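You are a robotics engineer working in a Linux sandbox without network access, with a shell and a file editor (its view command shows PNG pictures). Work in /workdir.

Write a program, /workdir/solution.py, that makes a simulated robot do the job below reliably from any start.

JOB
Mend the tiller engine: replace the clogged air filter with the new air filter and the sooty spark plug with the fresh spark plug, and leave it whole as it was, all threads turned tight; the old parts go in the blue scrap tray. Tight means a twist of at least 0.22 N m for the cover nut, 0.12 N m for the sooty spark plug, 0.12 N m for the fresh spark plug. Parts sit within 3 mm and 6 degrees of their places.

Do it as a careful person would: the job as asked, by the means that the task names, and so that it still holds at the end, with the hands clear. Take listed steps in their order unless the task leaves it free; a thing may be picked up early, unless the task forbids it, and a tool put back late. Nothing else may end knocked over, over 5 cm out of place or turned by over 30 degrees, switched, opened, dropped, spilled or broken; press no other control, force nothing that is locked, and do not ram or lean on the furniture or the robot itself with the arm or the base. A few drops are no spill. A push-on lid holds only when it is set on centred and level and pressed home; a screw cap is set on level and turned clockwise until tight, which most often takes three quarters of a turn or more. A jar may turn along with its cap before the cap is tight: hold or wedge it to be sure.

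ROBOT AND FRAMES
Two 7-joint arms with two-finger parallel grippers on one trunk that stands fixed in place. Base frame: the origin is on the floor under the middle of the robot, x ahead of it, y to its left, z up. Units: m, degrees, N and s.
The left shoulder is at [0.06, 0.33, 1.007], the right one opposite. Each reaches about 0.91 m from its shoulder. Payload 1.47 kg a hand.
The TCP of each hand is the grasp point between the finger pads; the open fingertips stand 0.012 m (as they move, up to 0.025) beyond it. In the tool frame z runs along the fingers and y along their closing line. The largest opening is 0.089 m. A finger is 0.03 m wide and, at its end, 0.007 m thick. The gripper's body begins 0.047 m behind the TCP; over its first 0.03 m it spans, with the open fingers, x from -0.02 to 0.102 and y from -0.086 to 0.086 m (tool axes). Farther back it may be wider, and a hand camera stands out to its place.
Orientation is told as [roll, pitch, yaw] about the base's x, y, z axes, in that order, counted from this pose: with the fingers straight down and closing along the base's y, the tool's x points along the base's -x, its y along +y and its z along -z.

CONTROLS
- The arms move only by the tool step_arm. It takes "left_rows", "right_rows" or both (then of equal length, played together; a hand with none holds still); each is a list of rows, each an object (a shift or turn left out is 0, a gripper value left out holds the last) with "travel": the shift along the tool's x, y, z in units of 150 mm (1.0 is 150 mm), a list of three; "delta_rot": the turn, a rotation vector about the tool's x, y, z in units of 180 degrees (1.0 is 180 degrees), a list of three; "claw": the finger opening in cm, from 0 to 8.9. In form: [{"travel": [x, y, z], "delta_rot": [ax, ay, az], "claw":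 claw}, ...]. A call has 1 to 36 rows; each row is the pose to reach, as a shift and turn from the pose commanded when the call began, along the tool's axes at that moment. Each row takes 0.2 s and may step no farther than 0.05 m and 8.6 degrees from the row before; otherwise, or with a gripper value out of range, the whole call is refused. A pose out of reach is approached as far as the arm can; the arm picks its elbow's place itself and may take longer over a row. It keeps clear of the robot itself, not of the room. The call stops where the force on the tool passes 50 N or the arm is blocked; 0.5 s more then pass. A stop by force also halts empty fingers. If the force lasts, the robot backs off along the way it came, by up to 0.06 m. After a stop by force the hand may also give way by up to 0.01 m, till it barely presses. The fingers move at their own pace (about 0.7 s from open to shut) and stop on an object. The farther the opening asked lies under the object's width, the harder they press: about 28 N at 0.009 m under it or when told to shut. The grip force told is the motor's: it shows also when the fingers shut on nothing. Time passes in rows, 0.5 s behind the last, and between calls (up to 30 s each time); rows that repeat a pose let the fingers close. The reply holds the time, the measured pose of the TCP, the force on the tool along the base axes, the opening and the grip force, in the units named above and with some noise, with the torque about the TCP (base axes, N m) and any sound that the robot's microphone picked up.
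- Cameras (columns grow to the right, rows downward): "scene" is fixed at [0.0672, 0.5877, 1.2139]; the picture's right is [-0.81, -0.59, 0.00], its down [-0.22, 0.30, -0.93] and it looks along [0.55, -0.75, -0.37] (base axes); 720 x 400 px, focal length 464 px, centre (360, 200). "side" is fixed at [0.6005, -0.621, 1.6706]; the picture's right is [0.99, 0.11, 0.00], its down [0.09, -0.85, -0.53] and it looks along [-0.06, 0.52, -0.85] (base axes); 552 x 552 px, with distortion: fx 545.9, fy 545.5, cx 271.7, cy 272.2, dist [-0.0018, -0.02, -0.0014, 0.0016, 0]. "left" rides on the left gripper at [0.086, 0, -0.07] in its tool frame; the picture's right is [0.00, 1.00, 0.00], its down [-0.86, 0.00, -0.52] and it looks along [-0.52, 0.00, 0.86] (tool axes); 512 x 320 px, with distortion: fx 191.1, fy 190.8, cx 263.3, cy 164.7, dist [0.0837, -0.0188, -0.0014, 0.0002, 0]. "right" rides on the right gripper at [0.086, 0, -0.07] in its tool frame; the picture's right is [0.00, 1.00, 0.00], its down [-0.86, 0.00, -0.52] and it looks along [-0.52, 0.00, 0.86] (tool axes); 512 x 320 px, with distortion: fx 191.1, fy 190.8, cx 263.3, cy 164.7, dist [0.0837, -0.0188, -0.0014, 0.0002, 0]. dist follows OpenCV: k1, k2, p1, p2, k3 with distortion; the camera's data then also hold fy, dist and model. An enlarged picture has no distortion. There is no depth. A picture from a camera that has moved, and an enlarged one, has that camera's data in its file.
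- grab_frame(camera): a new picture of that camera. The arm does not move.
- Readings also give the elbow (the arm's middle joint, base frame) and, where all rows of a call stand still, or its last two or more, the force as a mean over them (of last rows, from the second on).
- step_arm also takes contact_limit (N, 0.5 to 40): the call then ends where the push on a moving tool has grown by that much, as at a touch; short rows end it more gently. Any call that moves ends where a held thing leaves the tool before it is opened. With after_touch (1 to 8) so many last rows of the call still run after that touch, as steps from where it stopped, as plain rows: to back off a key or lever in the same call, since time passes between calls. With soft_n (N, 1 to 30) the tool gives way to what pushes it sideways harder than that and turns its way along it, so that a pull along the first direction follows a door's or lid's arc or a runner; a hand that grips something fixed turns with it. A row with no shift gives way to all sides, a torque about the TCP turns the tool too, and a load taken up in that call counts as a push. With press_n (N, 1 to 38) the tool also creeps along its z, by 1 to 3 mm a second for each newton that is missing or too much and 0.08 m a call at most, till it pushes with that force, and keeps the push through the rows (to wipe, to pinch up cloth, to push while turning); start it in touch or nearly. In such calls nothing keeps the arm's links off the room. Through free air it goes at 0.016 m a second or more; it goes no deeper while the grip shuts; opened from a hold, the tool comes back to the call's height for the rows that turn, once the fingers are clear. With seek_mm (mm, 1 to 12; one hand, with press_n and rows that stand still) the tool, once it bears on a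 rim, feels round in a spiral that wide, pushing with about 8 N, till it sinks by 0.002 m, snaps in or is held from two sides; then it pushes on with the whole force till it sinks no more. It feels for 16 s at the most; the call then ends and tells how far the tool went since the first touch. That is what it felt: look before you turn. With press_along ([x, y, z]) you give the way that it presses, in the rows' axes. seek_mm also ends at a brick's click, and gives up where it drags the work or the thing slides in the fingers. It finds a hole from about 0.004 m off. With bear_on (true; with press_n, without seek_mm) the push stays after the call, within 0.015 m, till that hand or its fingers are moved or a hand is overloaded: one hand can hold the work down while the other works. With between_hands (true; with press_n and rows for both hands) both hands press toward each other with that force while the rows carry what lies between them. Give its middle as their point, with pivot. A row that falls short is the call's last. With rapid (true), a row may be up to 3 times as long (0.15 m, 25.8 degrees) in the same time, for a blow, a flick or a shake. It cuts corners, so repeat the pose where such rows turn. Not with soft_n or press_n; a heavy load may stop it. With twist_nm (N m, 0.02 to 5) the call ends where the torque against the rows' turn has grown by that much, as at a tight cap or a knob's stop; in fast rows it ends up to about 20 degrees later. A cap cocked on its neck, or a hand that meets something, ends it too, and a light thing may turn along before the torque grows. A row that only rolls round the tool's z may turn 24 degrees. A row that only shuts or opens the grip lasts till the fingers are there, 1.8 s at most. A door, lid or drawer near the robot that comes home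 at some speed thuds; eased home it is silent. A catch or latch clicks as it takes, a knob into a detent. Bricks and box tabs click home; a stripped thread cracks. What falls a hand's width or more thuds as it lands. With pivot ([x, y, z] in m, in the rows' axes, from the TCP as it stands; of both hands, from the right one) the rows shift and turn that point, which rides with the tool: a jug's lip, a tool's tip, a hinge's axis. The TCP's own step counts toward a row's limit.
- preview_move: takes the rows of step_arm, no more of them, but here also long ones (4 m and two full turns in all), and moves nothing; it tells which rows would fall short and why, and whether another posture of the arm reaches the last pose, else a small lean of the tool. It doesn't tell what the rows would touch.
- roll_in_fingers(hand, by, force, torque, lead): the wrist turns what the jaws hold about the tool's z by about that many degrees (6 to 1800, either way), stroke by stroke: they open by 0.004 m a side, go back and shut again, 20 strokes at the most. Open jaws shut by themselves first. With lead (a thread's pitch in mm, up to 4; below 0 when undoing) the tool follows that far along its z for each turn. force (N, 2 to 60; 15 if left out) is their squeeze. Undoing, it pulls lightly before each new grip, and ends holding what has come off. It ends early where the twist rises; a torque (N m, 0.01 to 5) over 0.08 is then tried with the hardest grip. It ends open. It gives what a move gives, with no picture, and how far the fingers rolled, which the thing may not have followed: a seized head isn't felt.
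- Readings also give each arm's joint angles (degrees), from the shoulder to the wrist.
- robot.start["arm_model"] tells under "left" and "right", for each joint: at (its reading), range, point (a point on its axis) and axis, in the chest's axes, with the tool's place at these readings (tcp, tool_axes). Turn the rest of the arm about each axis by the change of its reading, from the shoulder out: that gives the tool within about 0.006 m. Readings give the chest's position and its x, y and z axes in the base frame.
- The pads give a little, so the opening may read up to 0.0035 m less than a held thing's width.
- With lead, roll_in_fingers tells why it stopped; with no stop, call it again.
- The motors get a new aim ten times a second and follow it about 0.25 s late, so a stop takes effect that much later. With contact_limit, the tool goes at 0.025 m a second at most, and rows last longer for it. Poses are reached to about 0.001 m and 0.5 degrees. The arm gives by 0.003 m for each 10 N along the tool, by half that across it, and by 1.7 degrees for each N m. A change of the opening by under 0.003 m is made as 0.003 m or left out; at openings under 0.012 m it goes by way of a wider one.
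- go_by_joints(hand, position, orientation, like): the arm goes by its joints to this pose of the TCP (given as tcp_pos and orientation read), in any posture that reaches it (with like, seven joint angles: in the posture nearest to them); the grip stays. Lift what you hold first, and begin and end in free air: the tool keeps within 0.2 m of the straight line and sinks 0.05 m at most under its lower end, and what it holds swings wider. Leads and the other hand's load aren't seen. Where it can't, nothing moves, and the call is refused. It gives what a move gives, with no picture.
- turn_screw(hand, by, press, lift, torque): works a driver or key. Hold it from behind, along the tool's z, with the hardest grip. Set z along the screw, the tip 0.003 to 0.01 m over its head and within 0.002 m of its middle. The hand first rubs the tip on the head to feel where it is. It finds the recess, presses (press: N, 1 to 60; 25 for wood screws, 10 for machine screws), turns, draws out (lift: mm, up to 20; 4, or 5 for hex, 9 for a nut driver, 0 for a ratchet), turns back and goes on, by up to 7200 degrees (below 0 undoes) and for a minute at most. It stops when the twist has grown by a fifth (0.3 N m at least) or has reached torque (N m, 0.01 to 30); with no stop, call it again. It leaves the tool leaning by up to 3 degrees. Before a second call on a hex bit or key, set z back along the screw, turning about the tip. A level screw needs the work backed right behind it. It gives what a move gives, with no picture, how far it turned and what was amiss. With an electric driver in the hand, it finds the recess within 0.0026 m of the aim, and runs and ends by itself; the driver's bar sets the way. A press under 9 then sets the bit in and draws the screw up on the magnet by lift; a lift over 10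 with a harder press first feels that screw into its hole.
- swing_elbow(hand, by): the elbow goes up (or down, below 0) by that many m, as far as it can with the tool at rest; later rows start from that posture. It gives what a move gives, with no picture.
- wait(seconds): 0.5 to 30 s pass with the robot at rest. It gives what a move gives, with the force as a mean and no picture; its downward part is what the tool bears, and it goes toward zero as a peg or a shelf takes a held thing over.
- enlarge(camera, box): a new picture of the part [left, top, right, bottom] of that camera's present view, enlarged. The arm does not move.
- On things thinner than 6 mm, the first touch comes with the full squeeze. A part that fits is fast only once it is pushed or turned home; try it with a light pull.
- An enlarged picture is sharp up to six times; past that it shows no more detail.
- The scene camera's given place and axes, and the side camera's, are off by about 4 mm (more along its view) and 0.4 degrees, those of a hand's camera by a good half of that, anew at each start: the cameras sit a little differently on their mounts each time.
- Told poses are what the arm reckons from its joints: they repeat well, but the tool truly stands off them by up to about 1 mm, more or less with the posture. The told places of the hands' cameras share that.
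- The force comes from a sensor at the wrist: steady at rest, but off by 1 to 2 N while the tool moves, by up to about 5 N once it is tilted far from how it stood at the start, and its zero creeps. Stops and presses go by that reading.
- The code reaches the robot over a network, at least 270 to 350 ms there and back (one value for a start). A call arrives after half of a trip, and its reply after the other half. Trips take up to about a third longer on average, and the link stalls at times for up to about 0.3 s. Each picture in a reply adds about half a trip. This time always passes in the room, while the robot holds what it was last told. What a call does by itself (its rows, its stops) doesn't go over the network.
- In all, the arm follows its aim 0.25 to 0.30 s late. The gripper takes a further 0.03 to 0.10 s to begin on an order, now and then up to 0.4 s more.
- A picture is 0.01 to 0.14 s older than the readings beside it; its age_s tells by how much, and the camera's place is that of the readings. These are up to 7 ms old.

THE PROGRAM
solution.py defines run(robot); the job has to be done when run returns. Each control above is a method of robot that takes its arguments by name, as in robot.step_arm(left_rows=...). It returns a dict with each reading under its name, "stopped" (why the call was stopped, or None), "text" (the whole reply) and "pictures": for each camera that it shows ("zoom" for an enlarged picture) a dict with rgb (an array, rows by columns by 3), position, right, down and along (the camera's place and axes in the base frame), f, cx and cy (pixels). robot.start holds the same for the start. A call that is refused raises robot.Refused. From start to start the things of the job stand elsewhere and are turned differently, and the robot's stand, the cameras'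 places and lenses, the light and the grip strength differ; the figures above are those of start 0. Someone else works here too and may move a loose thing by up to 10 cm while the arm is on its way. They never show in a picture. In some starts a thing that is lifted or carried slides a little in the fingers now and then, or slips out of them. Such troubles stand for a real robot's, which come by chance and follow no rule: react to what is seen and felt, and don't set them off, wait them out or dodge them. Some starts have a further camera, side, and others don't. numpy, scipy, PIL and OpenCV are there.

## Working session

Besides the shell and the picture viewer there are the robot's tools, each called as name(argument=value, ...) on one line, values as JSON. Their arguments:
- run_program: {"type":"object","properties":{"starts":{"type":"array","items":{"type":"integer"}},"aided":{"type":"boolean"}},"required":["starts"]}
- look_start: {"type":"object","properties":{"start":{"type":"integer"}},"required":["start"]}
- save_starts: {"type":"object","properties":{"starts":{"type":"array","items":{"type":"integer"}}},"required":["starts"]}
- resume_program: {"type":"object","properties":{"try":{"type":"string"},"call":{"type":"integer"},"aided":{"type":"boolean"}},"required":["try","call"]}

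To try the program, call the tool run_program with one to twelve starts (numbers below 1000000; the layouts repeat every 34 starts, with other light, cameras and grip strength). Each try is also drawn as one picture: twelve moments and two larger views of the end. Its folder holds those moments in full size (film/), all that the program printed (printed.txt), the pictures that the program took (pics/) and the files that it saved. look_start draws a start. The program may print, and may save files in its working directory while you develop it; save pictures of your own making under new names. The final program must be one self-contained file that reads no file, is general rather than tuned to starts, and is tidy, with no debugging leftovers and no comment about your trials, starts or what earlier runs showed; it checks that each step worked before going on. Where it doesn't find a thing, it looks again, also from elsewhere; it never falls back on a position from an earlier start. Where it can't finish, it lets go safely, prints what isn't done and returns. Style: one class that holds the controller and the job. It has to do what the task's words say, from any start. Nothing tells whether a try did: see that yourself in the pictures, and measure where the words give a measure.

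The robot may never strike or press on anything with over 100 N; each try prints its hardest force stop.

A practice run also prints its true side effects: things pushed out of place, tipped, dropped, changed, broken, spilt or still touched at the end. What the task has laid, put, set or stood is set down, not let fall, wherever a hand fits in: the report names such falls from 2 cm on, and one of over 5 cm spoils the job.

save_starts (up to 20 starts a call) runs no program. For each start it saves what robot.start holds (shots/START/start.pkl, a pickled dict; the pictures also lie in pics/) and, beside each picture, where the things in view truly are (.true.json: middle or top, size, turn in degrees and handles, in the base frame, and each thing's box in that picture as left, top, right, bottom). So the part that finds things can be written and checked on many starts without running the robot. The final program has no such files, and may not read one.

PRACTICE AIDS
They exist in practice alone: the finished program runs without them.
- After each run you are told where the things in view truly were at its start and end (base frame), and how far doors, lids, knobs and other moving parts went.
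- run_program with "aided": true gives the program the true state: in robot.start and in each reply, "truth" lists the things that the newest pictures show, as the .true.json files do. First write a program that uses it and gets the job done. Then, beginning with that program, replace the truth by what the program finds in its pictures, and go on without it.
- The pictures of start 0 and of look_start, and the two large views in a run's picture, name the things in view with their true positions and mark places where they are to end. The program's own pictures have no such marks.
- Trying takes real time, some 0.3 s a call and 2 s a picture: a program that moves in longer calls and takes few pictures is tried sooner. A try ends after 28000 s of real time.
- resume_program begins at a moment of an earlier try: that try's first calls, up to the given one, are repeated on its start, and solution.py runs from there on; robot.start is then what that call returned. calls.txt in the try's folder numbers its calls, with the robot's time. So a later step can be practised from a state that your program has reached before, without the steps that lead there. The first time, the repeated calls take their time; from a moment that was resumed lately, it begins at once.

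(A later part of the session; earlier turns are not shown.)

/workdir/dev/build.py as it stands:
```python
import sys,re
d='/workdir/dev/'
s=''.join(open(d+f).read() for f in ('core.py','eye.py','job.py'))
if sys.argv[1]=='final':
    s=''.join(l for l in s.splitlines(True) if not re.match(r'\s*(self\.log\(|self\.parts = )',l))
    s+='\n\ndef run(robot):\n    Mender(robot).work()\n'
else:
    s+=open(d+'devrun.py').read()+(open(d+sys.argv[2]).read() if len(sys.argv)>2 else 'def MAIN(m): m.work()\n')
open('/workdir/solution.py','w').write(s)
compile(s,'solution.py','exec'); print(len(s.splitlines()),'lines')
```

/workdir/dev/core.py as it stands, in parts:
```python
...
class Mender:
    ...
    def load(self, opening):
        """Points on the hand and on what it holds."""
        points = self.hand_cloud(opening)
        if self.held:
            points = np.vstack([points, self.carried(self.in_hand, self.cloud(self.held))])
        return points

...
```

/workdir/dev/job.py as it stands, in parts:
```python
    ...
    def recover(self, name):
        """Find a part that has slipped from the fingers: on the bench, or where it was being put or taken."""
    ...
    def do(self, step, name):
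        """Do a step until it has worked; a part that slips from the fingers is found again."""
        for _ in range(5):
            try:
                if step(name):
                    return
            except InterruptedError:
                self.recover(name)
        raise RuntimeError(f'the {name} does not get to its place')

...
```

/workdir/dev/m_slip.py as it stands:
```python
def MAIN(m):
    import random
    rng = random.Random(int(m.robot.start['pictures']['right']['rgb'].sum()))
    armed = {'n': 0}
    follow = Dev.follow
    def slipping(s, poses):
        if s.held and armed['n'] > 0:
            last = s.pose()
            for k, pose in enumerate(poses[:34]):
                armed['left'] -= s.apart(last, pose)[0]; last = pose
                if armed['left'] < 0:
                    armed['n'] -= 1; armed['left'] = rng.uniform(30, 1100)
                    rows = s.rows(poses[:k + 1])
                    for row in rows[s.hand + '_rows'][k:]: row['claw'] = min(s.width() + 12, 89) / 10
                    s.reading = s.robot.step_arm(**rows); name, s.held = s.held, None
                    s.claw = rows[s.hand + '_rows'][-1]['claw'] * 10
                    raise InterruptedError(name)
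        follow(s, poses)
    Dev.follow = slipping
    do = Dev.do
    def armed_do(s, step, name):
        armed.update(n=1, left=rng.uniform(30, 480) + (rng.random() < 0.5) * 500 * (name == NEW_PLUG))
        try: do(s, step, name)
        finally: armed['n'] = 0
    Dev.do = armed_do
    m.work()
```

View /workdir/runs/037_start151/film.png

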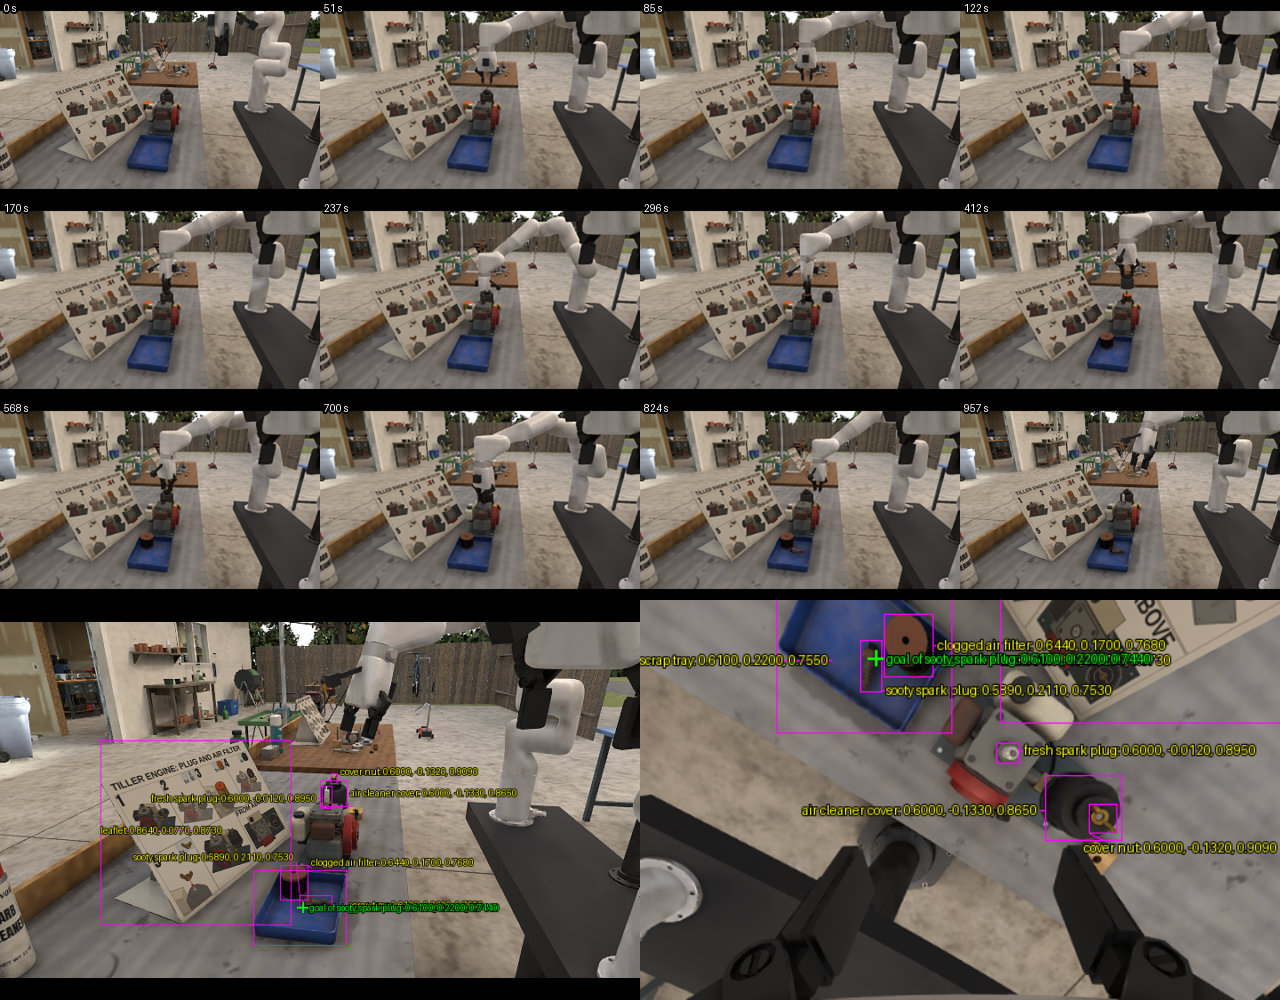

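```bash
cd /workdir; ls runs/037_start151; head -c 1500 runs/037_start151/calls.txt; echo; cat dev/summ3.py; cat dev/tl.sh; grep -c "left the tool" runs/037_*/calls.txt
```

```text
calls.txt
film
film.png
pics
printed.txt
solution.py
1 8.4 s step_arm
2 11.3 s step_arm
3 13.6 s step_arm
4 14.0 s preview_move
5 17.0 s step_arm
6 17.3 s grab_frame
7 18.4 s grab_frame
8 26.6 s enlarge
9 27.4 s enlarge
10 28.1 s enlarge
11 28.8 s enlarge
12 29.6 s grab_frame
13 34.8 s enlarge
14 35.7 s preview_move
15 37.6 s step_arm
16 37.9 s grab_frame
17 38.4 s enlarge
18 39.3 s preview_move
19 45.2 s step_arm
20 45.5 s grab_frame
21 46.0 s enlarge
22 46.8 s preview_move
23 48.9 s step_arm
24 50.0 s step_arm
25 51.0 s step_arm
26 52.1 s step_arm
27 53.2 s step_arm
28 56.6 s step_arm
29 57.7 s step_arm
30 58.8 s step_arm
31 59.9 s step_arm
32 61.9 s step_arm
33 63.2 s step_arm
34 63.6 s preview_move
35 67.2 s step_arm
36 67.6 s grab_frame
37 68.8 s enlarge
38 69.6 s preview_move
39 69.9 s grab_frame
40 73.2 s enlarge
41 75.1 s preview_move
42 75.4 s grab_frame
43 79.9 s enlarge
44 81.4 s preview_move
45 85.2 s step_arm
46 85.6 s grab_frame
47 86.1 s enlarge
48 86.8 s preview_move
49 87.9 s step_arm
50 89.0 s step_arm
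51 90.0 s step_arm
52 91.1 s step_arm
53 92.3 s step_arm
54 95.3 s step_arm
55 96.4 s step_arm
56 97.5 s step_arm
57 98.5 s step_arm
58 99.6 s step_arm
59 101.9 s step_arm
60 102.9 s step_arm
61 104.0 s step_arm
62 105.1 s step_arm
63 106.2 s step_arm
64 107.6 s step_arm
65 109.7 s step_arm
66 111.8 s step_arm
67 113.3 s step_arm
68 116.0 s step_arm
69 117.0 s step_arm
70 118.5 s step_arm
71 120.4 s step_arm
72 122.2 s step_arm
73 123.7 s step_arm
74 126.5 s step_arm
75 128.0 s step_arm
76 129.8 s step_arm
77 13
import sys,glob,re
for d in sorted(glob.glob(f'/workdir/runs/{sys.argv[1]}_*'),key=lambda d:int(d.split('start')[1])):
    L=open(d+'/log.txt').read().splitlines(); st=int(d.split('start')[1]); out=[]
    for l in L:
        w=l.split()
        if len(w)<3 or not w[1].startswith('c'): continue
        k=w[2]; rest=' '.join(w[3:])
        if k=='FORCE' and 'held thing' in rest: continue
        if k in('DROP','missed','seek','drag','FAILED','FORCE'): out.append(f'{w[1]} {k} '+re.sub(r'\.\d*','',rest)[:48])
        if k=='slip_on' and float(w[-1])>2.5: out.append(f'{w[1]} slip_on {w[-1]}')
        if k=='cand' and out is not None and 'step' in ' '.join(x for x in L[:L.index(l)] if ' step ' in x): out.append('S')
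        if k=='start' and ' 0 ' not in l: out.append(f'{w[1]} start {rest}')
        if k=='block' and not rest.startswith('0 0.0'): out.append('hop')
    print(st,f'L{st%34}',L[-1][:30],'|','; '.join(out))
grep -v "rests" /workdir/runs/$1/log.txt | grep -E "^[0-9]+ c|preview" | awk -v a=$2 -v b=${3:-99999} '{c=substr($2,2)+0; if ($1=="preview:") c=l; l=c; if (c>=a && c<=b) print}' | sed -E 's/ +/ /g; s/\. / /g; s/\.\]/]/g; s/^[0-9]+ //' | cut -c1-150 | head -${4:-14}
runs/037_start140/calls.txt:0
runs/037_start141/calls.txt:0
runs/037_start142/calls.txt:0
runs/037_start143/calls.txt:0
runs/037_start144/calls.txt:0
runs/037_start145/calls.txt:0
runs/037_start146/calls.txt:0
runs/037_start147/calls.txt:0
runs/037_start148/calls.txt:0
runs/037_start149/calls.txt:0
runs/037_start150/calls.txt:0
runs/037_start151/calls.txt:0
```

```bash
cd /workdir; ls runs/037_start151/pics | head -8; cat runs/037_start151/pics/$(ls runs/037_start151/pics | grep json | sed -n 6p) | head -c 600; echo; python - <<'E'
import glob,json,os,numpy as np
for d in sorted(glob.glob('/workdir/runs/037_*')):
    out=[]
    for f in sorted(glob.glob(d+'/pics/*.json')):
        b=os.path.basename(f)
        if 'zoom' in b or 'true' in b or b.startswith('000'): continue
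        j=json.load(open(f)); p=np.array(j['position'])
        out.append(f"{b[:3]}:{p[2]*1000-740:.0f}")
    print(d[-3:],len(out),' '.join(out))
E
```

```text
000_left.json
000_left.png
000_right.json
000_right.png
000_scene.json
000_scene.png
000_side.json
000_side.png
{"position": [0.5783, 0.0243, 1.1601], "right": [0.5642, -0.8256, 0.0007], "down": [-0.8255, -0.5641, 0.0182], "along": [-0.0146, -0.0109, -0.9998], "f": 191.1, "cx": 263.3, "cy": 164.7, "fy": 190.8, "dist": [0.0837, -0.0188, -0.0014, 0.0002, 0], "model": "radial", "age_s": 0.107}
140 29 008:420 009:420 013:420 018:308 024:310 036:419 039:419 043:419 049:309 168:151 173:298 187:205 192:264 210:208 218:207 223:94 227:190 243:173 264:264 268:207 290:298 294:150 387:284 462:196 470:181 474:173 478:120 504:176 508:176
141 26 008:421 009:421 013:421 018:310 023:310 039:418 042:418 046:418 051:310 179:149 183:298 201:205 205:264 222:194 230:195 234:172 251:263 255:206 274:297 278:149 373:286 439:195 446:180 450:172 454:119 481:176
142 28 008:420 009:420 015:420 020:310 025:309 042:418 046:418 050:418 059:399 068:308 181:151 185:296 200:204 204:264 223:192 231:194 235:172 253:264 257:206 271:297 276:150 373:285 438:196 446:181 450:171 454:147 470:120 500:178
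143 31 008:419 009:419 016:419 021:310 026:310 042:417 045:418 049:418 055:308 175:149 180:298 197:206 202:264 219:206 226:205 231:172 247:418 252:170 267:263 271:205 291:298 296:150 394:284 464:195 471:181 475:174 479:148 498:418 502:172 507:118 571:176
144 29 008:420 009:420 015:420 020:310 025:309 039:419 042:419 049:399 054:398 059:419 068:309 179:151 183:297 201:208 205:264 222:213 230:209 234:189 251:172 272:264 276:206 296:298 300:151 388:284 456:196 463:181 467:175 471:119 492:177
145 26 008:419 009:418 012:419 017:309 022:310 033:418 036:418 040:418 049:310 165:151 169:298 187:206 191:263 210:207 218:207 222:173 241:263 245:206 262:299 267:151 361:284 433:196 440:181 444:174 449:120 480:177
146 26 008:420 009:420 012:420 017:310 022:309 037:419 040:419 044:419 051:310 167:418 172:298 190:206 194:263 212:194 220:202 224:172 243:265 247:206 268:299 272:150 366:287 437:196 444:182 448:174 452:120 477:177
147 27 008:419 009:419 012:419 017:308 022:309 034:418 037:418 041:418 047:308 154:150 159:298 173:205 178:264 195:208 202:206 207:188 222:170 241:264 245:204 260:298 264:151 361:285 430:195 438:181 442:175 446:120 470:176
148 27 008:421 009:420 015:420 020:310 025:310 038:420 042:420 046:420 055:312 177:151 181:300 199:207 203:265 217:211 225:209 229:172 246:266 250:207 265:299 269:153 357:286 422:197 429:182 433:176 437:150 459:120 502:178
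149 27 008:420 009:420 015:420 020:309 026:310 042:418 045:418 049:418 058:309 171:150 176:297 192:204 196:265 211:209 218:207 223:171 240:265 245:206 263:297 267:151 372:284 431:196 439:181 443:176 447:146 460:120 490:176
150 27 008:420 009:420 015:420 020:308 025:310 046:418 049:418 053:418 062:309 186:150 191:296 209:206 213:262 231:214 239:208 243:171 262:263 266:205 282:298 286:150 385:284 452:195 459:179 463:174 468:148 485:117 518:176
151 28 008:420 009:420 015:420 020:309 025:309 045:420 048:420 052:420 058:312 179:152 184:300 202:208 206:265 225:196 233:198 237:174 254:266 258:208 262:420 268:208 285:299 289:153 385:287 457:198 464:184 469:176 473:137 530:178
```

```bash
cd /workdir; python - <<'E'
import glob,cv2,numpy as np
def g(run,c): 
    f=[x for x in glob.glob(f'/workdir/runs/037_start{run}/pics/{c:03d}_*.png')][0]
    im=cv2.imread(f); im=cv2.resize(im,(512,320)); cv2.putText(im,f'{run}:{c}',(5,20),0,0.7,(0,255,255),2); return im
rows=[[(151,202),(151,258),(151,262)],[(143,231),(143,247),(143,252)],[(143,479),(143,498),(146,167)]]
cv2.imwrite('dev/m1.png',np.vstack([np.hstack([g(*a) for a in r]) for r in rows]))
E
```

```text
(no output)
```

View /workdir/dev/m1.png

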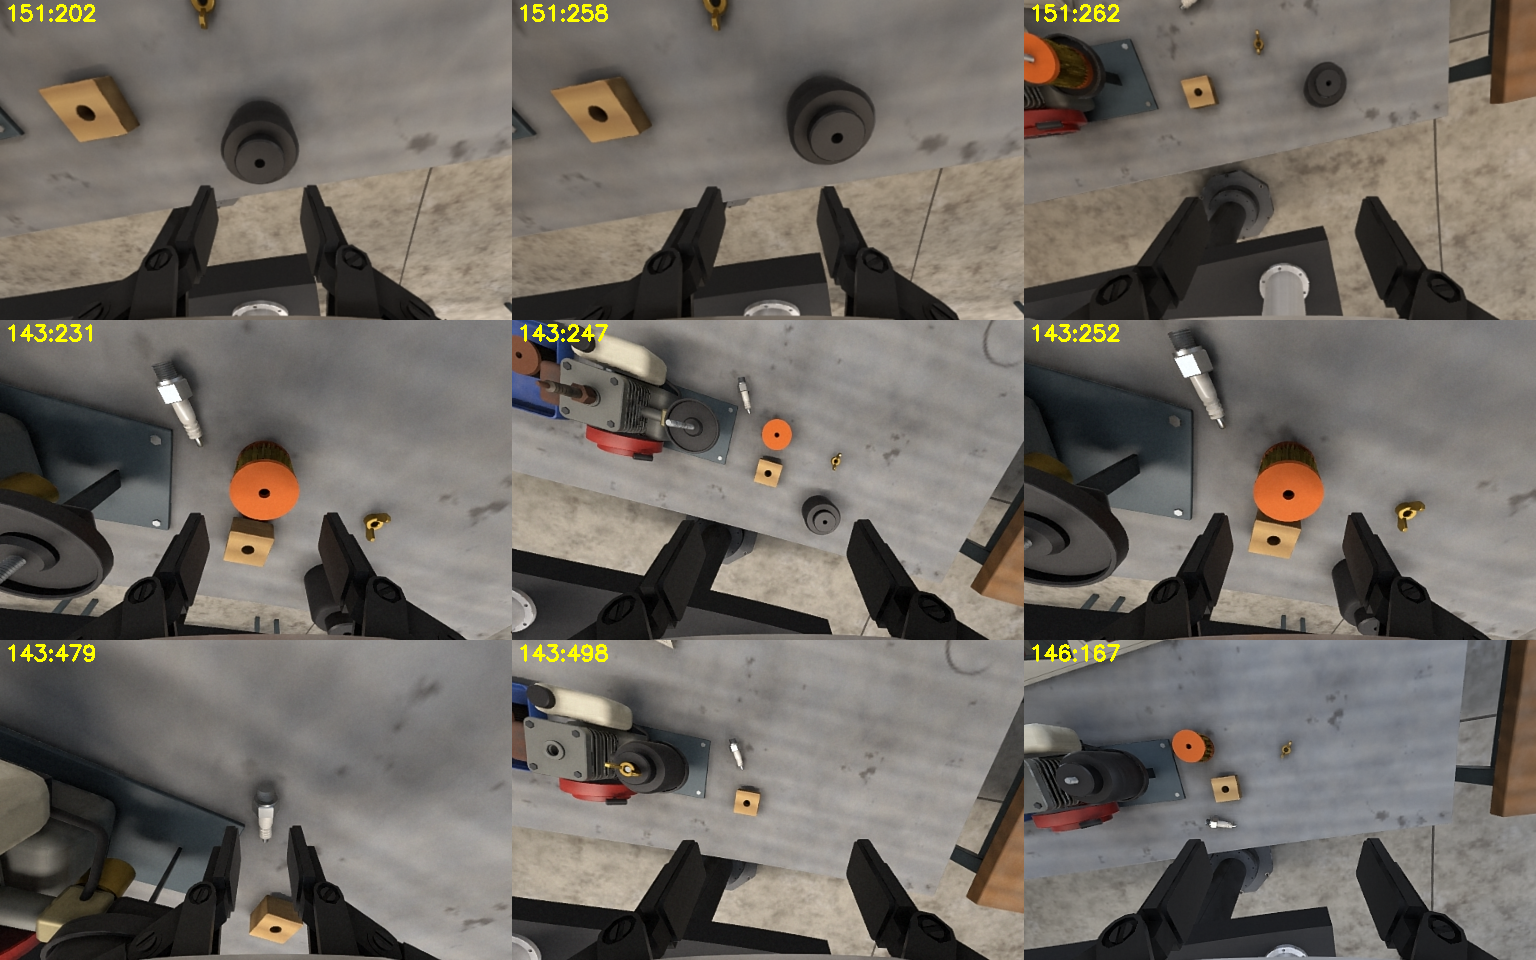

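```bash
cd /workdir; for r in 034 035 036; do python dev/summ3.py $r | grep DROP | cut -c1-330; done; cat dev/devrun.py
```

```text
109 L7 960 c543 END | c439 DROP fresh plug [ 687 -153 793 ]; S; c509 start fresh plug 1.5 8.9; c517 start fresh plug -1.5 9.1; c526 start fresh plug 3 6.1; c533 start fresh plug -3 12.2; c536 FAILED the fresh plug does not take on its thread Trace
112 L10 1016 c590 END | c137 DROP cover nut [ 633 -365 804]; S; c220 DROP cover [ 565 -373 779 ]; S; c448 DROP fresh plug [570 -28 909 ]; S; c475 DROP fresh plug [ 514 -163 785]; S
114 L12 927 c520 END | c238 DROP cover nut [ 663 -191 779 ]; S
117 L15 932 c519 END | c152 DROP cover nut [ 615 -388 755]; S
119 L17 974 c520 END | c214 slip_on 5.2; c215 seek cover 4; c216 slip_on 4.5; c217 seek cover 4; c218 slip_on 4.1; c426 DROP fresh plug [ 649 -243 858]; S
121 L19 1336 c787 END | c146 DROP cover [ 600 -132 903 ]; S; c228 slip_on 3.9; c229 seek cover 3; c230 slip_on 3.41; c430 DROP fresh plug [ 594 -343 792]; S; hop; hop; c492 DROP fresh plug [503 -67 909 ]; S; hop; hop; hop; hop; hop; hop; hop; hop; hop; hop; hop; hop; hop; hop; hop; hop; hop; hop; hop; hop; hop; hop; hop; hop; ho
122 L20 1029 c567 END | c223 missed cover True 59 [ 0 -0 -0 ]; S; c284 DROP cover nut [ 656 -285 829 ]; S; hop; hop; hop; hop; hop
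123 L21 760 c344 END | c146 DROP cover nut [ 612 -402 784]; S; c182 DROP clogged filter [ 585 -223 829 ]; S; c229 slip_on 15.7; c230 seek new filter 14; c231 slip_on 14.7; c232 seek new filter 14; c233 slip_on 14.51; c234 seek new filter 14; c235 slip_on 14.5; c236 seek new filter 13; c278 slip_on 6.41; c279 seek cover 6; c280 s
124 L22 1246 c757 END | c187 DROP clogged filter [ 581 -223 830 ]; S; c232 slip_on 27.6; c233 seek new filter 0; c249 DROP cover [ 562 -348 780 ]; S; hop; hop; c508 DROP fresh plug [ 513 -172 854 ]; S; hop; hop; hop; hop; hop; hop; hop; hop; hop; hop; hop; hop; hop; hop; hop; hop; hop; hop; hop; hop; hop; hop; hop; hop; hop; hop
127 L25 1019 c553 END | c169 DROP clogged filter [ 476 -252 780 ]; S; c187 DROP clogged filter [471 -34 854 ]; S; c432 drag [ 53 -14 0 ] (True, 0, npfloat64(147)) 64; c446 DROP fresh plug [ 615 -279 865]; S
132 L30 1156 c581 END | c229 slip_on 16.2; c230 seek cover -0; c244 DROP cover nut [614 2 805]; S; c261 DROP cover nut [608 -4 831 ]; S; c280 DROP cover nut [544 -70 755]; S
136 L0 820 c473 END | c178 DROP clogged filter [471 47 816 ]; S; c465 DROP fresh plug [ 694 -117 928 ]; S; c471 FAILED no way to take the fresh plug ^
137 L1 893 c497 END | c137 DROP cover nut [ 574 -372 752]; S; c152 DROP cover [ 626 -180 781 ]; S; c195 slip_on 3.2; c212 slip_on 19.9; c213 seek cover -0


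import json, traceback, os, pickle, re
TRUE = {NUT: 'cover nut', COVER: 'air cleaner cover', OLD_FILTER: 'clogged air filter', NEW_FILTER: 'new air filter',
        OLD_PLUG: 'sooty spark plug', NEW_PLUG: 'fresh spark plug', TRAY: 'blue scrap tray'}
class Watchdog:
    def __init__(s, robot, calls=2000, seconds=3000):
        s.robot, s.count, s.calls, s.start, s.Refused = robot, 0, calls, robot.start, robot.Refused
        s.until = robot.start['time_s'] + seconds; s.now = 0; s.truth = {}; s.zoom = None
        for t in robot.start.get('truth') or []: s.truth[t['name']] = t
    def __getattr__(s, name):
        def call(**kw):
            s.count += 1
            if s.count > s.calls or s.now > s.until: raise KeyboardInterrupt('watchdog')
            rep = getattr(s.robot, name)(**kw); s.now = rep.get('time_s') or s.now
            for t in rep.get('truth') or []: s.truth[t['name']] = t
            F = max([float(norm(rep.get(h + '_wrist_force') or [0])) for h in ('left', 'right')])
            if F > 22 or (rep.get('stopped') and not ({'contact_limit', 'twist_nm', 'seek_mm'} & set(kw))) or re.search(r'thud|crack|50 N', rep.get('text') or ''):
                with open('log.txt', 'a') as f: print(f'{s.now:.0f} c{s.count} FORCE', round(F), rep.get('stopped'), re.findall(r'[^.\n]*(?:thud|crack)[^.\n]*', rep['text']), [k for k in kw if 'rows' not in k], [fr.name for fr in traceback.extract_stack()[-6:-1]], file=f)
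            if name == 'enlarge': s.zoom = rep['pictures']['zoom']
            if name == 'preview_move' and 'every row is in reach' not in rep['text']:
                with open('log.txt', 'a') as f: print('   preview:', rep['text'][:200], file=f)
            return rep
        return call
class Dev(Mender):
    looks = []
    def log(s, *a):
        if a[0] == 'FAILED': a = a + (traceback.format_exc()[-700:], s.reading['stopped'])
        with open('log.txt', 'a') as f: print(f"{s.reading['time_s']:.0f} c{s.robot.count}", *[np.round(x, 2) if isinstance(x, (float, np.ndarray)) else x for x in a], file=f)
    def examine(s, picture, name, guess):
        score, pose = super().examine(picture, name, guess)
        t = s.robot.truth.get(TRUE.get(name)); m = s.middle(name, pose)
        err = (np.array(t.get('centre') or t['top']) * 1000 - m)[:2] if t else None
        s.log('  see', name, score, 'at', m.round(), 'h', round(s.heading(pose)) if pose[2, 2] > 0.8 else s.lean(pose).round(), 'shift', round(float(norm((m - s.middle(name, guess))[:2])), 1), *(['err', err.round(1), 'yaw', t['yaw'], 'tilt', t.get('tilt')] if t else []))
        s.looks.append(dict(call=s.robot.count, name=name, guess=guess, pose=pose, score=score, truth=t, hand=s.pose(), width=s.width(), zoom={k: v for k, v in s.robot.zoom.items() if k != 'rgb'},
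                            state={k: (dict(v) if isinstance(v, dict) else np.copy(v) if isinstance(v, np.ndarray) else v) for k, v in vars(s).items() if k not in ('robot', 'reading')}))
        pickle.dump(s.looks, open('looks.pkl', 'wb'))
        return score, pose
    def candidates(s, picture, name, spots, spacing):
        found = super().candidates(picture, name, spots, spacing)
        s.log(' cand', name, [round(f[0], 2) for f in found]); return found
    def do(s, step, name):
        s.nstep = getattr(s, 'nstep', -1) + 1
        pickle.dump({k: v for k, v in vars(s).items() if k not in ('robot', 'reading')}, open(f'state{s.nstep}.pkl', 'wb'))
        s.log('step', s.nstep, name); super().do(step, name)
    def gauge_engine(s):
        super().gauge_engine(); s.log('engine', s.hand, s.places[ENGINE][:3, 3], s.heading(s.places[ENGINE]))
def run(robot):
    m = Dev(Watchdog(robot))
    try:
        MAIN(m); m.log('END')
    except BaseException as e:
        m.log('FAILED', 'crash'); print('CRASH', repr(e)[:150])
```

```bash
cd /workdir; grep -v "rests" runs/035_start124/log.txt | awk '{c=substr($2,2)+0; if (c>=505) print}' | sed -E 's/ +/ /g' | cut -c1-150 | head -70
```

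```text
864 c506 shut 20.7
864 c507 low fresh plug [-118. 53. 0.] 75
869 c508 FORCE 1 stopped in row 13 (right hand): the held thing left the tool; the commanded pose is now the measured one ['heard: thud'] [] ['screw_i
869 c508 DROP fresh plug [ 513.44 -172.29 854.5 ]
874 c512 cand fresh plug [0.94, 0.58, 0.46, 0.44]
874 c513 see fresh plug 0.96 at [ 491. -248. 749.] h [ 98. -130.] shift 16.5
874 c514 see fresh plug 0.98 at [ 490. -248. 749.] h [ 98. -130.] shift 2.1
874 c515 see fresh plug 0.07 at [ 442. -604. 749.] h [ 98. -88.] shift 1.3
874 c516 see fresh plug 0.4 at [408. -30. 749.] h [98. 93.] shift 17.9
886 c520 see block 1.68 at [ 548. -270. 752.] h 0 shift 0.4
892 c524 see fresh plug 1.15 at [ 491. -250. 749.] h [ 98. -130.] shift 1.7
909 c535 shut 12.9
920 c539 level [ -13. 33. -12. 126. 88. 86. -158.] [0.2541, -0.386, 1.2261]
923 c541 block 0 0.0 -0.61
928 c545 block -1 1.73 -0.74
935 c550 block -1 -1.73 -0.39
943 c557 block 1 1.73 -0.69
948 c560 block 1 -1.73 -0.75
954 c565 block -2 0.0 -0.35
959 c569 block 2 0.0 -0.55
966 c575 block 0 3.46 -0.75
975 c582 block 0 -3.46 -0.62
984 c589 block -3 1.73 -0.54
989 c593 block -3 -1.73 -0.39
994 c597 block 3 1.73 -0.79
1002 c604 block 3 -1.73 -0.78
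1008 c608 block -2 3.46 -0.54
1016 c615 block -2 -3.46 -0.71
1021 c618 block 2 3.46 -0.52
1027 c623 block 2 -3.46 -0.84
1035 c629 block -4 0.0 -0.3
1043 c636 block 4 0.0 -0.89
1050 c642 block -1 5.19 -0.79
1054 c645 block 1 5.19 -0.69
1061 c650 block -1 -5.19 -0.69
1066 c654 block 1 -5.19 -0.79
1072 c658 block -4 3.46 -0.79
1080 c665 block -4 -3.46 -0.78
1089 c672 block 4 3.46 -0.68
1097 c679 block 4 -3.46 -0.51
1104 c684 block -5 1.73 -0.77
1110 c688 block -5 -1.73 8.31
1116 c692 back [ 18. 10. -11. 119. 2. 50. -62.] [0.1618, -0.308, 1.2861]
1120 c696 see fresh plug 0.5 at [ 550. -269. 787.] h 160 shift 2.1
1129 c699 shut 21.3
1129 c700 low fresh plug [-118. 53. 0.] 75
1143 c705 start fresh plug 0 9.7
1161 c715 shut 20.7
1174 c720 shut 20.7
1188 c725 shut 20.7
1202 c731 shut 20.7
1218 c739 shut 20.7
1233 c746 shut 20.7
1240 c753 tighten [0. 0.19 0.17 0.17 0.21 0.2 0.39] 20.7
1240 c753 tight fresh plug 1788.15
1246 c757 END
```

```bash
cd /workdir; for r in 034 035 036; do for d in runs/${r}_*; do echo -n "$(basename $d): "; grep " block " $d/log.txt | grep -v see | grep -v cand| awk '{n++; last=$4" "$5" "$6; if ($6>6) {printf "[%d: %s] ", n, last; n=0}} END {if (n) printf "unfinished %d", n; print ""}'; done; done
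```

```text
034_start104: [1: 0 0.0 9.94] 
034_start105: [1: 0 0.0 7.92] 
034_start106: [2: -1 1.73 10.42] 
034_start107: [1: 0 0.0 10.65] 
034_start108: [1: 0 0.0 12.31] 
034_start109: [1: 0 0.0 11.97] 
034_start110: [1: 0 0.0 6.53] 
034_start111: [1: 0 0.0 10.6] 
034_start112: [1: 0 0.0 10.2] [1: 0 0.0 9.68] 
034_start113: [1: 0 0.0 9.3] 
034_start114: [1: 0 0.0 8.38] 
034_start115: [3: -1 -1.73 9.37] 
035_start116: [3: -1 -1.73 10.46] 
035_start117: [1: 0 0.0 8.2] 
035_start118: [6: -2 0.0 9.68] 
035_start119: [1: 0 0.0 9.61] 
035_start120: [1: 0 0.0 11.57] 
035_start121: [3: -1 -1.73 6.41] [36: -6 0.0 9.47] 
035_start122: [6: -2 0.0 11.4] 
035_start123: 
035_start124: [3: -1 -1.73 8.27] [29: -5 -1.73 8.31] 
035_start125: [2: -1 1.73 8.52] 
035_start126: [3: -1 -1.73 7.94] 
035_start127: [1: 0 0.0 10.66] 
036_start128: [2: -2 0.0 10.92] 
036_start129: [1: 0 0.0 9.51] 
036_start130: [2: -2 0.0 9.74] 
036_start131: [1: 0 0.0 10.86] 
036_start132: [1: 0 0.0 10.35] 
036_start133: [1: 0 0.0 10.48] 
036_start134: [1: 0 0.0 9.78] 
036_start135: [2: -2 0.0 7.98] 
036_start136: [1: 0 0.0 10.53] 
036_start137: [1: 0 0.0 9.88] 
036_start138: [1: 0 0.0 9.51] 
036_start139: [2: -2 0.0 9.83] 
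```

```bash
cd /workdir/dev; python - <<'E'
s=open('job.py').read()
s=s.replace("""            except InterruptedError:
                self.recover(name)""","""            except InterruptedError as slip:
                print(f'Searching, since {slip}.')
                self.recover(name)""")
open('job.py','w').write(s)
E
python build.py dev m_slip.py
```

```text
1537 lines
```

run_program(starts=[300,301,302,303,304,305,306,307,308,309], aided=true)

```text
start 300: the program ran to its end; ended at 523 s after 308 calls; force stops 0; side effects: te filter on the floor; picture: runs/038_start300/film.png
truly, at the start (base frame, m): new air filter middle [0.468, -0.162, 0.764], turned -37.0 degrees; air cleaner cover middle [0.6, -0.032, 0.865], turned -90.0 degrees; fresh spark plug middle [0.702, -0.256, 0.749], turned 45.0 degrees; cover nut middle [0.6, -0.032, 0.909], turned -90.0 degrees; sooty spark plug middle [0.6, 0.088, 0.895], turned -90.0 degrees; blue scrap tray top [0.61, 0.32, 0.744], turned -90.0 degrees
truly, at the end (base frame, m): new air filter middle [0.72, -0.258, 0.028], turned -46.0 degrees; air cleaner cover middle [0.592, -0.301, 0.773], turned -120.0 degrees; fresh spark plug middle [0.702, -0.256, 0.749], turned 45.0 degrees; cover nut middle [0.637, -0.093, 0.75], turned -3.0 degrees; clogged air filter middle [0.645, 0.265, 0.768], turned -162.0 degrees; sooty spark plug middle [0.6, 0.088, 0.895], turned -90.0 degrees; blue scrap tray top [0.61, 0.32, 0.744], turned -90.0 degrees; scrap tray middle [0.61, 0.32, 0.755], turned -90.0 degrees
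Searching, since cover nut.
Searching, since cover.
Searching, since clogged filter.
Searching, since new filter.
Stopped: the new filter is nowhere to be seen.
Not done: fit the new filter.
Not done: fit the cover.
Not done: fit the cover nut.
Not done: scrap the sooty plug.
Not done: fit the fresh plug.

start 301: the program ran to its end; ended at 1412 s after 768 calls; force stops 0; side effects: te plug on the floor; te plug old was dropped, not set down; picture: runs/038_start301/film.png
truly, at the start (base frame, m): new air filter middle [0.504, -0.27, 0.764], turned -153.0 degrees; air cleaner cover middle [0.6, -0.032, 0.865], turned -90.0 degrees; fresh spark plug middle [0.576, -0.092, 0.749], turned 80.0 degrees; cover nut middle [0.6, -0.032, 0.909], turned -90.0 degrees; sooty spark plug middle [0.6, 0.088, 0.895], turned -90.0 degrees; blue scrap tray top [0.61, 0.32, 0.744], turned -90.0 degrees; scrap tray middle [0.61, 0.32, 0.755], turned -90.0 degrees
truly, at the end (base frame, m): new air filter middle [0.601, -0.032, 0.856], turned -157.0 degrees; air cleaner cover middle [0.601, -0.032, 0.865], turned 157.0 degrees; fresh spark plug middle [0.132, 0.099, 0.009], turned 70.0 degrees; cover nut middle [0.6, -0.032, 0.909], turned -99.0 degrees; clogged air filter middle [0.63, 0.261, 0.768], turned 93.0 degrees; sooty spark plug middle [0.597, 0.187, 0.749], turned 77.0 degrees; blue scrap tray top [0.61, 0.32, 0.744], turned -90.0 degrees; scrap tray middle [0.61, 0.32, 0.755], turned -90.0 degrees
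Searching, since cover nut.
Searching, since cover.
Searching, since clogged filter.
Searching, since new filter.
Searching, since cover.
Searching, since cover nut.
Searching, since the cover nut has slipped from the fingers.
Searching, since sooty plug.
Going on, though no way to take the sooty plug.
Searching, since fresh plug.
Searching, since the fresh plug has slipped from the fingers.
Stopped: no way to take the fresh plug.
Not done: scrap the sooty plug.
Not done: fit the fresh plug.

start 302: the program ran to its end; ended at 572 s after 333 calls; force stops 2, the hardest at 65 N; side effects: te cover is still touched; picture: runs/038_start302/film.png
truly, at the start (base frame, m): new air filter middle [0.648, 0.004, 0.764], turned 80.0 degrees; air cleaner cover middle [0.6, 0.168, 0.865], turned -90.0 degrees; fresh spark plug middle [0.685, 0.18, 0.749], turned -142.0 degrees; cover nut middle [0.6, 0.168, 0.909], turned -90.0 degrees; sooty spark plug middle [0.6, 0.288, 0.895], turned -90.0 degrees; blue scrap tray top [0.61, 0.52, 0.744], turned -90.0 degrees
truly, at the end (base frame, m): new air filter middle [0.601, 0.169, 0.856], turned -70.0 degrees; air cleaner cover middle [0.689, 0.049, 0.777], turned 156.0 degrees; fresh spark plug middle [0.685, 0.18, 0.749], turned -142.0 degrees; cover nut middle [0.532, -0.035, 0.75], turned 12.0 degrees; clogged air filter middle [0.576, 0.571, 0.768], turned -60.0 degrees; sooty spark plug middle [0.6, 0.288, 0.895], turned -90.0 degrees; blue scrap tray top [0.61, 0.52, 0.744], turned -90.0 degrees; leaflet middle [0.946, 0.172, 0.873], turned -78.0 degrees
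Searching, since cover nut.
Searching, since cover.
Searching, since clogged filter.
Searching, since new filter.
Searching, since cover.
Stopped: the hand was stopped: stopped in row 18 (left hand): the force on the tool passed its limit at 58 N (the readings are from after the stop); the commanded pose is now the measured one.
The hand is not clear: the cover has slipped from the fingers.
Not done: fit the cover.
Not done: fit the cover nut.
Not done: scrap the sooty plug.
Not done: fit the fresh plug.

start 303: the program ran to its end; ended at 952 s after 544 calls; force stops 0; side effects: te plug old was dropped, not set down; picture: runs/038_start303/film.png
truly, at the start (base frame, m): new air filter middle [0.746, -0.294, 0.764], turned 88.0 degrees; air cleaner cover middle [0.6, -0.332, 0.865], turned -90.0 degrees; fresh spark plug middle [0.604, -0.551, 0.749], turned 126.0 degrees; cover nut middle [0.6, -0.332, 0.909], turned -90.0 degrees; sooty spark plug middle [0.6, -0.212, 0.895], turned -90.0 degrees; blue scrap tray top [0.61, 0.02, 0.744], turned -90.0 degrees
truly, at the end (base frame, m): new air filter middle [0.6, -0.332, 0.856], turned 84.0 degrees; air cleaner cover middle [0.6, -0.332, 0.865], turned -28.0 degrees; fresh spark plug middle [0.526, -0.284, 0.752], turned -55.0 degrees; cover nut middle [0.6, -0.332, 0.909], turned 50.0 degrees; clogged air filter middle [0.575, 0.07, 0.768], turned -174.0 degrees; sooty spark plug middle [0.557, -0.033, 0.776], turned 75.0 degrees; blue scrap tray top [0.61, 0.02, 0.744], turned -90.0 degrees; scrap tray middle [0.61, 0.02, 0.755], turned -90.0 degrees
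Searching, since cover nut.
Searching, since cover.
Searching, since clogged filter.
Searching, since cover.
Searching, since cover nut.
Searching, since sooty plug.
Searching, since fresh plug.
Searching, since the fresh plug has slipped from the fingers.
Stopped: the hand was stopped: stopped in row 1 (right hand): the held thing left the tool; the commanded pose is now the measured one.
Not done: fit the fresh plug.

start 304: the program ran to its end; ended at 491 s after 237 calls; force stops 0; side effects: none; picture: runs/038_start304/film.png
truly, at the start (base frame, m): new air filter middle [0.675, -0.137, 0.764], turned 0.0 degrees; air cleaner cover middle [0.6, -0.032, 0.865], turned -90.0 degrees; fresh spark plug middle [0.495, -0.077, 0.749], turned -40.0 degrees; cover nut middle [0.6, -0.032, 0.909], turned -90.0 degrees; sooty spark plug middle [0.6, 0.088, 0.895], turned -90.0 degrees; blue scrap tray top [0.61, 0.32, 0.744], turned -90.0 degrees
truly, at the end (base frame, m): new air filter middle [0.687, -0.135, 0.764], turned 4.0 degrees; air cleaner cover middle [1.091, -0.188, 0.777], turned -176.0 degrees; fresh spark plug middle [0.495, -0.077, 0.749], turned -40.0 degrees; cover nut middle [0.632, -0.123, 0.747], turned -178.0 degrees; clogged air filter middle [0.6, -0.032, 0.856], turned -90.0 degrees; sooty spark plug middle [0.6, 0.088, 0.895], turned -90.0 degrees; blue scrap tray top [0.61, 0.32, 0.744], turned -90.0 degrees; scrap tray middle [0.61, 0.32, 0.755], turned -90.0 degrees
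Searching, since cover nut.
Searching, since cover.
Stopped: the cover is nowhere to be seen.
Not done: put aside the cover.
Not done: scrap the clogged filter.
Not done: fit the new filter.
Not done: fit the cover.
Not done: fit the cover nut.
Not done: scrap the sooty plug.
Not done: fit the fresh plug.

start 305: the program ran to its end; ended at 589 s after 321 calls; force stops 0; side effects: te filter on the floor; picture: runs/038_start305/film.png
truly, at the start (base frame, m): new air filter middle [0.716, -0.255, 0.764], turned 73.0 degrees; air cleaner cover middle [0.6, -0.132, 0.865], turned -90.0 degrees; fresh spark plug middle [0.528, -0.151, 0.752], turned 85.0 degrees; cover nut middle [0.6, -0.132, 0.909], turned -90.0 degrees; sooty spark plug middle [0.6, -0.012, 0.895], turned -90.0 degrees; blue scrap tray top [0.61, 0.22, 0.744], turned -90.0 degrees; scrap tray middle [0.61, 0.22, 0.755], turned -90.0 degrees
truly, at the end (base frame, m): new air filter middle [-1.123, -0.689, 0.027], turned -145.0 degrees; air cleaner cover middle [0.593, -0.402, 0.773], turned -113.0 degrees; fresh spark plug middle [0.528, -0.151, 0.752], turned 85.0 degrees; cover nut middle [0.629, -0.257, 0.75], turned -39.0 degrees; clogged air filter middle [0.643, 0.162, 0.768], turned -58.0 degrees; sooty spark plug middle [0.6, -0.012, 0.895], turned -90.0 degrees; blue scrap tray top [0.61, 0.22, 0.744], turned -90.0 degrees; scrap tray middle [0.61, 0.22, 0.755], turned -90.0 degrees; leaflet middle [0.879, 0.097, 0.873], turned -75.0 degrees
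Searching, since cover nut.
Searching, since cover.
Searching, since clogged filter.
Searching, since new filter.
Stopped: the new filter is nowhere to be seen.
Not done: fit the new filter.
Not done: fit the cover.
Not done: fit the cover nut.
Not done: scrap the sooty plug.
Not done: fit the fresh plug.

start 306: the program ran to its end; ended at 548 s after 292 calls; force stops 0; side effects: none; picture: runs/038_start306/film.png
truly, at the start (base frame, m): new air filter middle [0.463, -0.122, 0.764], turned -27.0 degrees; air cleaner cover middle [0.6, -0.182, 0.865], turned -90.0 degrees; fresh spark plug middle [0.559, -0.414, 0.749], turned -54.0 degrees; cover nut middle [0.6, -0.182, 0.909], turned -90.0 degrees; sooty spark plug middle [0.6, -0.062, 0.895], turned -90.0 degrees; blue scrap tray top [0.61, 0.17, 0.744], turned -90.0 degrees
truly, at the end (base frame, m): new air filter middle [0.599, -0.183, 0.856], turned -39.0 degrees; air cleaner cover middle [0.693, -0.374, 0.776], turned 169.0 degrees; fresh spark plug middle [0.559, -0.414, 0.749], turned -54.0 degrees; cover nut middle [0.644, -0.285, 0.753], turned 21.0 degrees; clogged air filter middle [0.576, 0.225, 0.768], turned -29.0 degrees; sooty spark plug middle [0.6, -0.062, 0.895], turned -90.0 degrees; blue scrap tray top [0.61, 0.17, 0.744], turned -90.0 degrees; scrap tray middle [0.61, 0.17, 0.755], turned -90.0 degrees
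Searching, since cover nut.
Searching, since cover.
Searching, since clogged filter.
Searching, since new filter.
Searching, since cover.
Stopped: nothing bears the cover.
Not done: fit the cover.
Not done: fit the cover nut.
Not done: scrap the sooty plug.
Not done: fit the fresh plug.

start 307: the program ran to its end; ended at 1503 s after 826 calls; force stops 0; side effects: te filter old on the floor; te plug old on the floor; te filter old was dropped, not set down; te plug old was dropped, not set down; picture: runs/038_start307/film.png
truly, at the start (base frame, m): new air filter middle [0.732, -0.167, 0.764], turned 1.0 degrees; air cleaner cover middle [0.6, -0.082, 0.865], turned -90.0 degrees; fresh spark plug middle [0.663, -0.3, 0.749], turned 6.0 degrees; cover nut middle [0.6, -0.082, 0.909], turned -90.0 degrees; sooty spark plug middle [0.6, 0.038, 0.895], turned -90.0 degrees; blue scrap tray top [0.61, 0.27, 0.744], turned -90.0 degrees
truly, at the end (base frame, m): new air filter middle [0.6, -0.081, 0.856], turned 12.0 degrees; air cleaner cover middle [0.6, -0.081, 0.865], turned -23.0 degrees; fresh spark plug middle [0.6, 0.038, 0.895], turned -56.0 degrees; cover nut middle [0.6, -0.082, 0.909], turned -105.0 degrees; sooty spark plug middle [0.148, 0.259, 0.009], turned 176.0 degrees; blue scrap tray top [0.61, 0.27, 0.744], turned -90.0 degrees; scrap tray middle [0.61, 0.27, 0.755], turned -90.0 degrees
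Searching, since cover nut.
Searching, since cover.
Searching, since clogged filter.
Going on, though the clogged filter is nowhere to be seen.
Searching, since cover.
Searching, since cover nut.
Searching, since sooty plug.
Going on, though the sooty plug is nowhere to be seen.
Searching, since fresh plug.
Not done: scrap the clogged filter.
Not done: scrap the sooty plug.

start 308: the program ran to its end; ended at 446 s after 190 calls; force stops 0; side effects: none; picture: runs/038_start308/film.png
truly, at the start (base frame, m): new air filter middle [0.735, -0.227, 0.764], turned 100.0 degrees; air cleaner cover middle [0.6, -0.132, 0.865], turned -90.0 degrees; fresh spark plug middle [0.706, -0.149, 0.749], turned -75.0 degrees; cover nut middle [0.6, -0.132, 0.909], turned -90.0 degrees; sooty spark plug middle [0.6, -0.012, 0.895], turned -90.0 degrees; blue scrap tray top [0.61, 0.22, 0.744], turned -90.0 degrees
truly, at the end (base frame, m): new air filter middle [0.735, -0.227, 0.764], turned 100.0 degrees; air cleaner cover middle [0.6, -0.132, 0.866], turned -90.0 degrees; fresh spark plug middle [0.706, -0.149, 0.749], turned -75.0 degrees; cover nut middle [0.6, -0.132, 0.915], turned -11.0 degrees; sooty spark plug middle [0.6, -0.012, 0.895], turned -90.0 degrees; blue scrap tray top [0.61, 0.22, 0.744], turned -90.0 degrees; scrap tray middle [0.61, 0.22, 0.755], turned -90.0 degrees
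Searching, since cover nut.
Stopped: the cover nut is nowhere to be seen.
Not done: put aside the cover nut.
Not done: put aside the cover.
Not done: scrap the clogged filter.
Not done: fit the new filter.
Not done: fit the cover.
Not done: fit the cover nut.
Not done: scrap the sooty plug.
Not done: fit the fresh plug.

start 309: the program ran to its end; ended at 621 s after 327 calls; force stops 0; side effects: none; picture: runs/038_start309/film.png
truly, at the start (base frame, m): new air filter middle [0.73, -0.082, 0.764], turned 175.0 degrees; air cleaner cover middle [0.6, -0.032, 0.865], turned -90.0 degrees; fresh spark plug middle [0.59, -0.257, 0.749], turned 180.0 degrees; cover nut middle [0.6, -0.032, 0.909], turned -90.0 degrees; sooty spark plug middle [0.6, 0.088, 0.895], turned -90.0 degrees; blue scrap tray top [0.61, 0.32, 0.744], turned -90.0 degrees
truly, at the end (base frame, m): new air filter middle [0.6, -0.032, 0.856], turned -176.0 degrees; air cleaner cover middle [0.493, -0.324, 0.777], turned -135.0 degrees; fresh spark plug middle [0.592, -0.257, 0.749], turned 178.0 degrees; cover nut middle [0.657, -0.131, 0.75], turned -18.0 degrees; clogged air filter middle [0.614, 0.275, 0.772], turned -41.0 degrees; sooty spark plug middle [0.6, 0.088, 0.895], turned -90.0 degrees; blue scrap tray top [0.61, 0.32, 0.744], turned -90.0 degrees; scrap tray middle [0.61, 0.32, 0.755], turned -90.0 degrees
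Searching, since cover nut.
Searching, since cover.
Searching, since clogged filter.
Searching, since new filter.
Searching, since cover.
Stopped: the cover is never where it was seen.
Not done: fit the cover.
Not done: fit the cover nut.
Not done: scrap the sooty plug.
Not done: fit the fresh plug.
```

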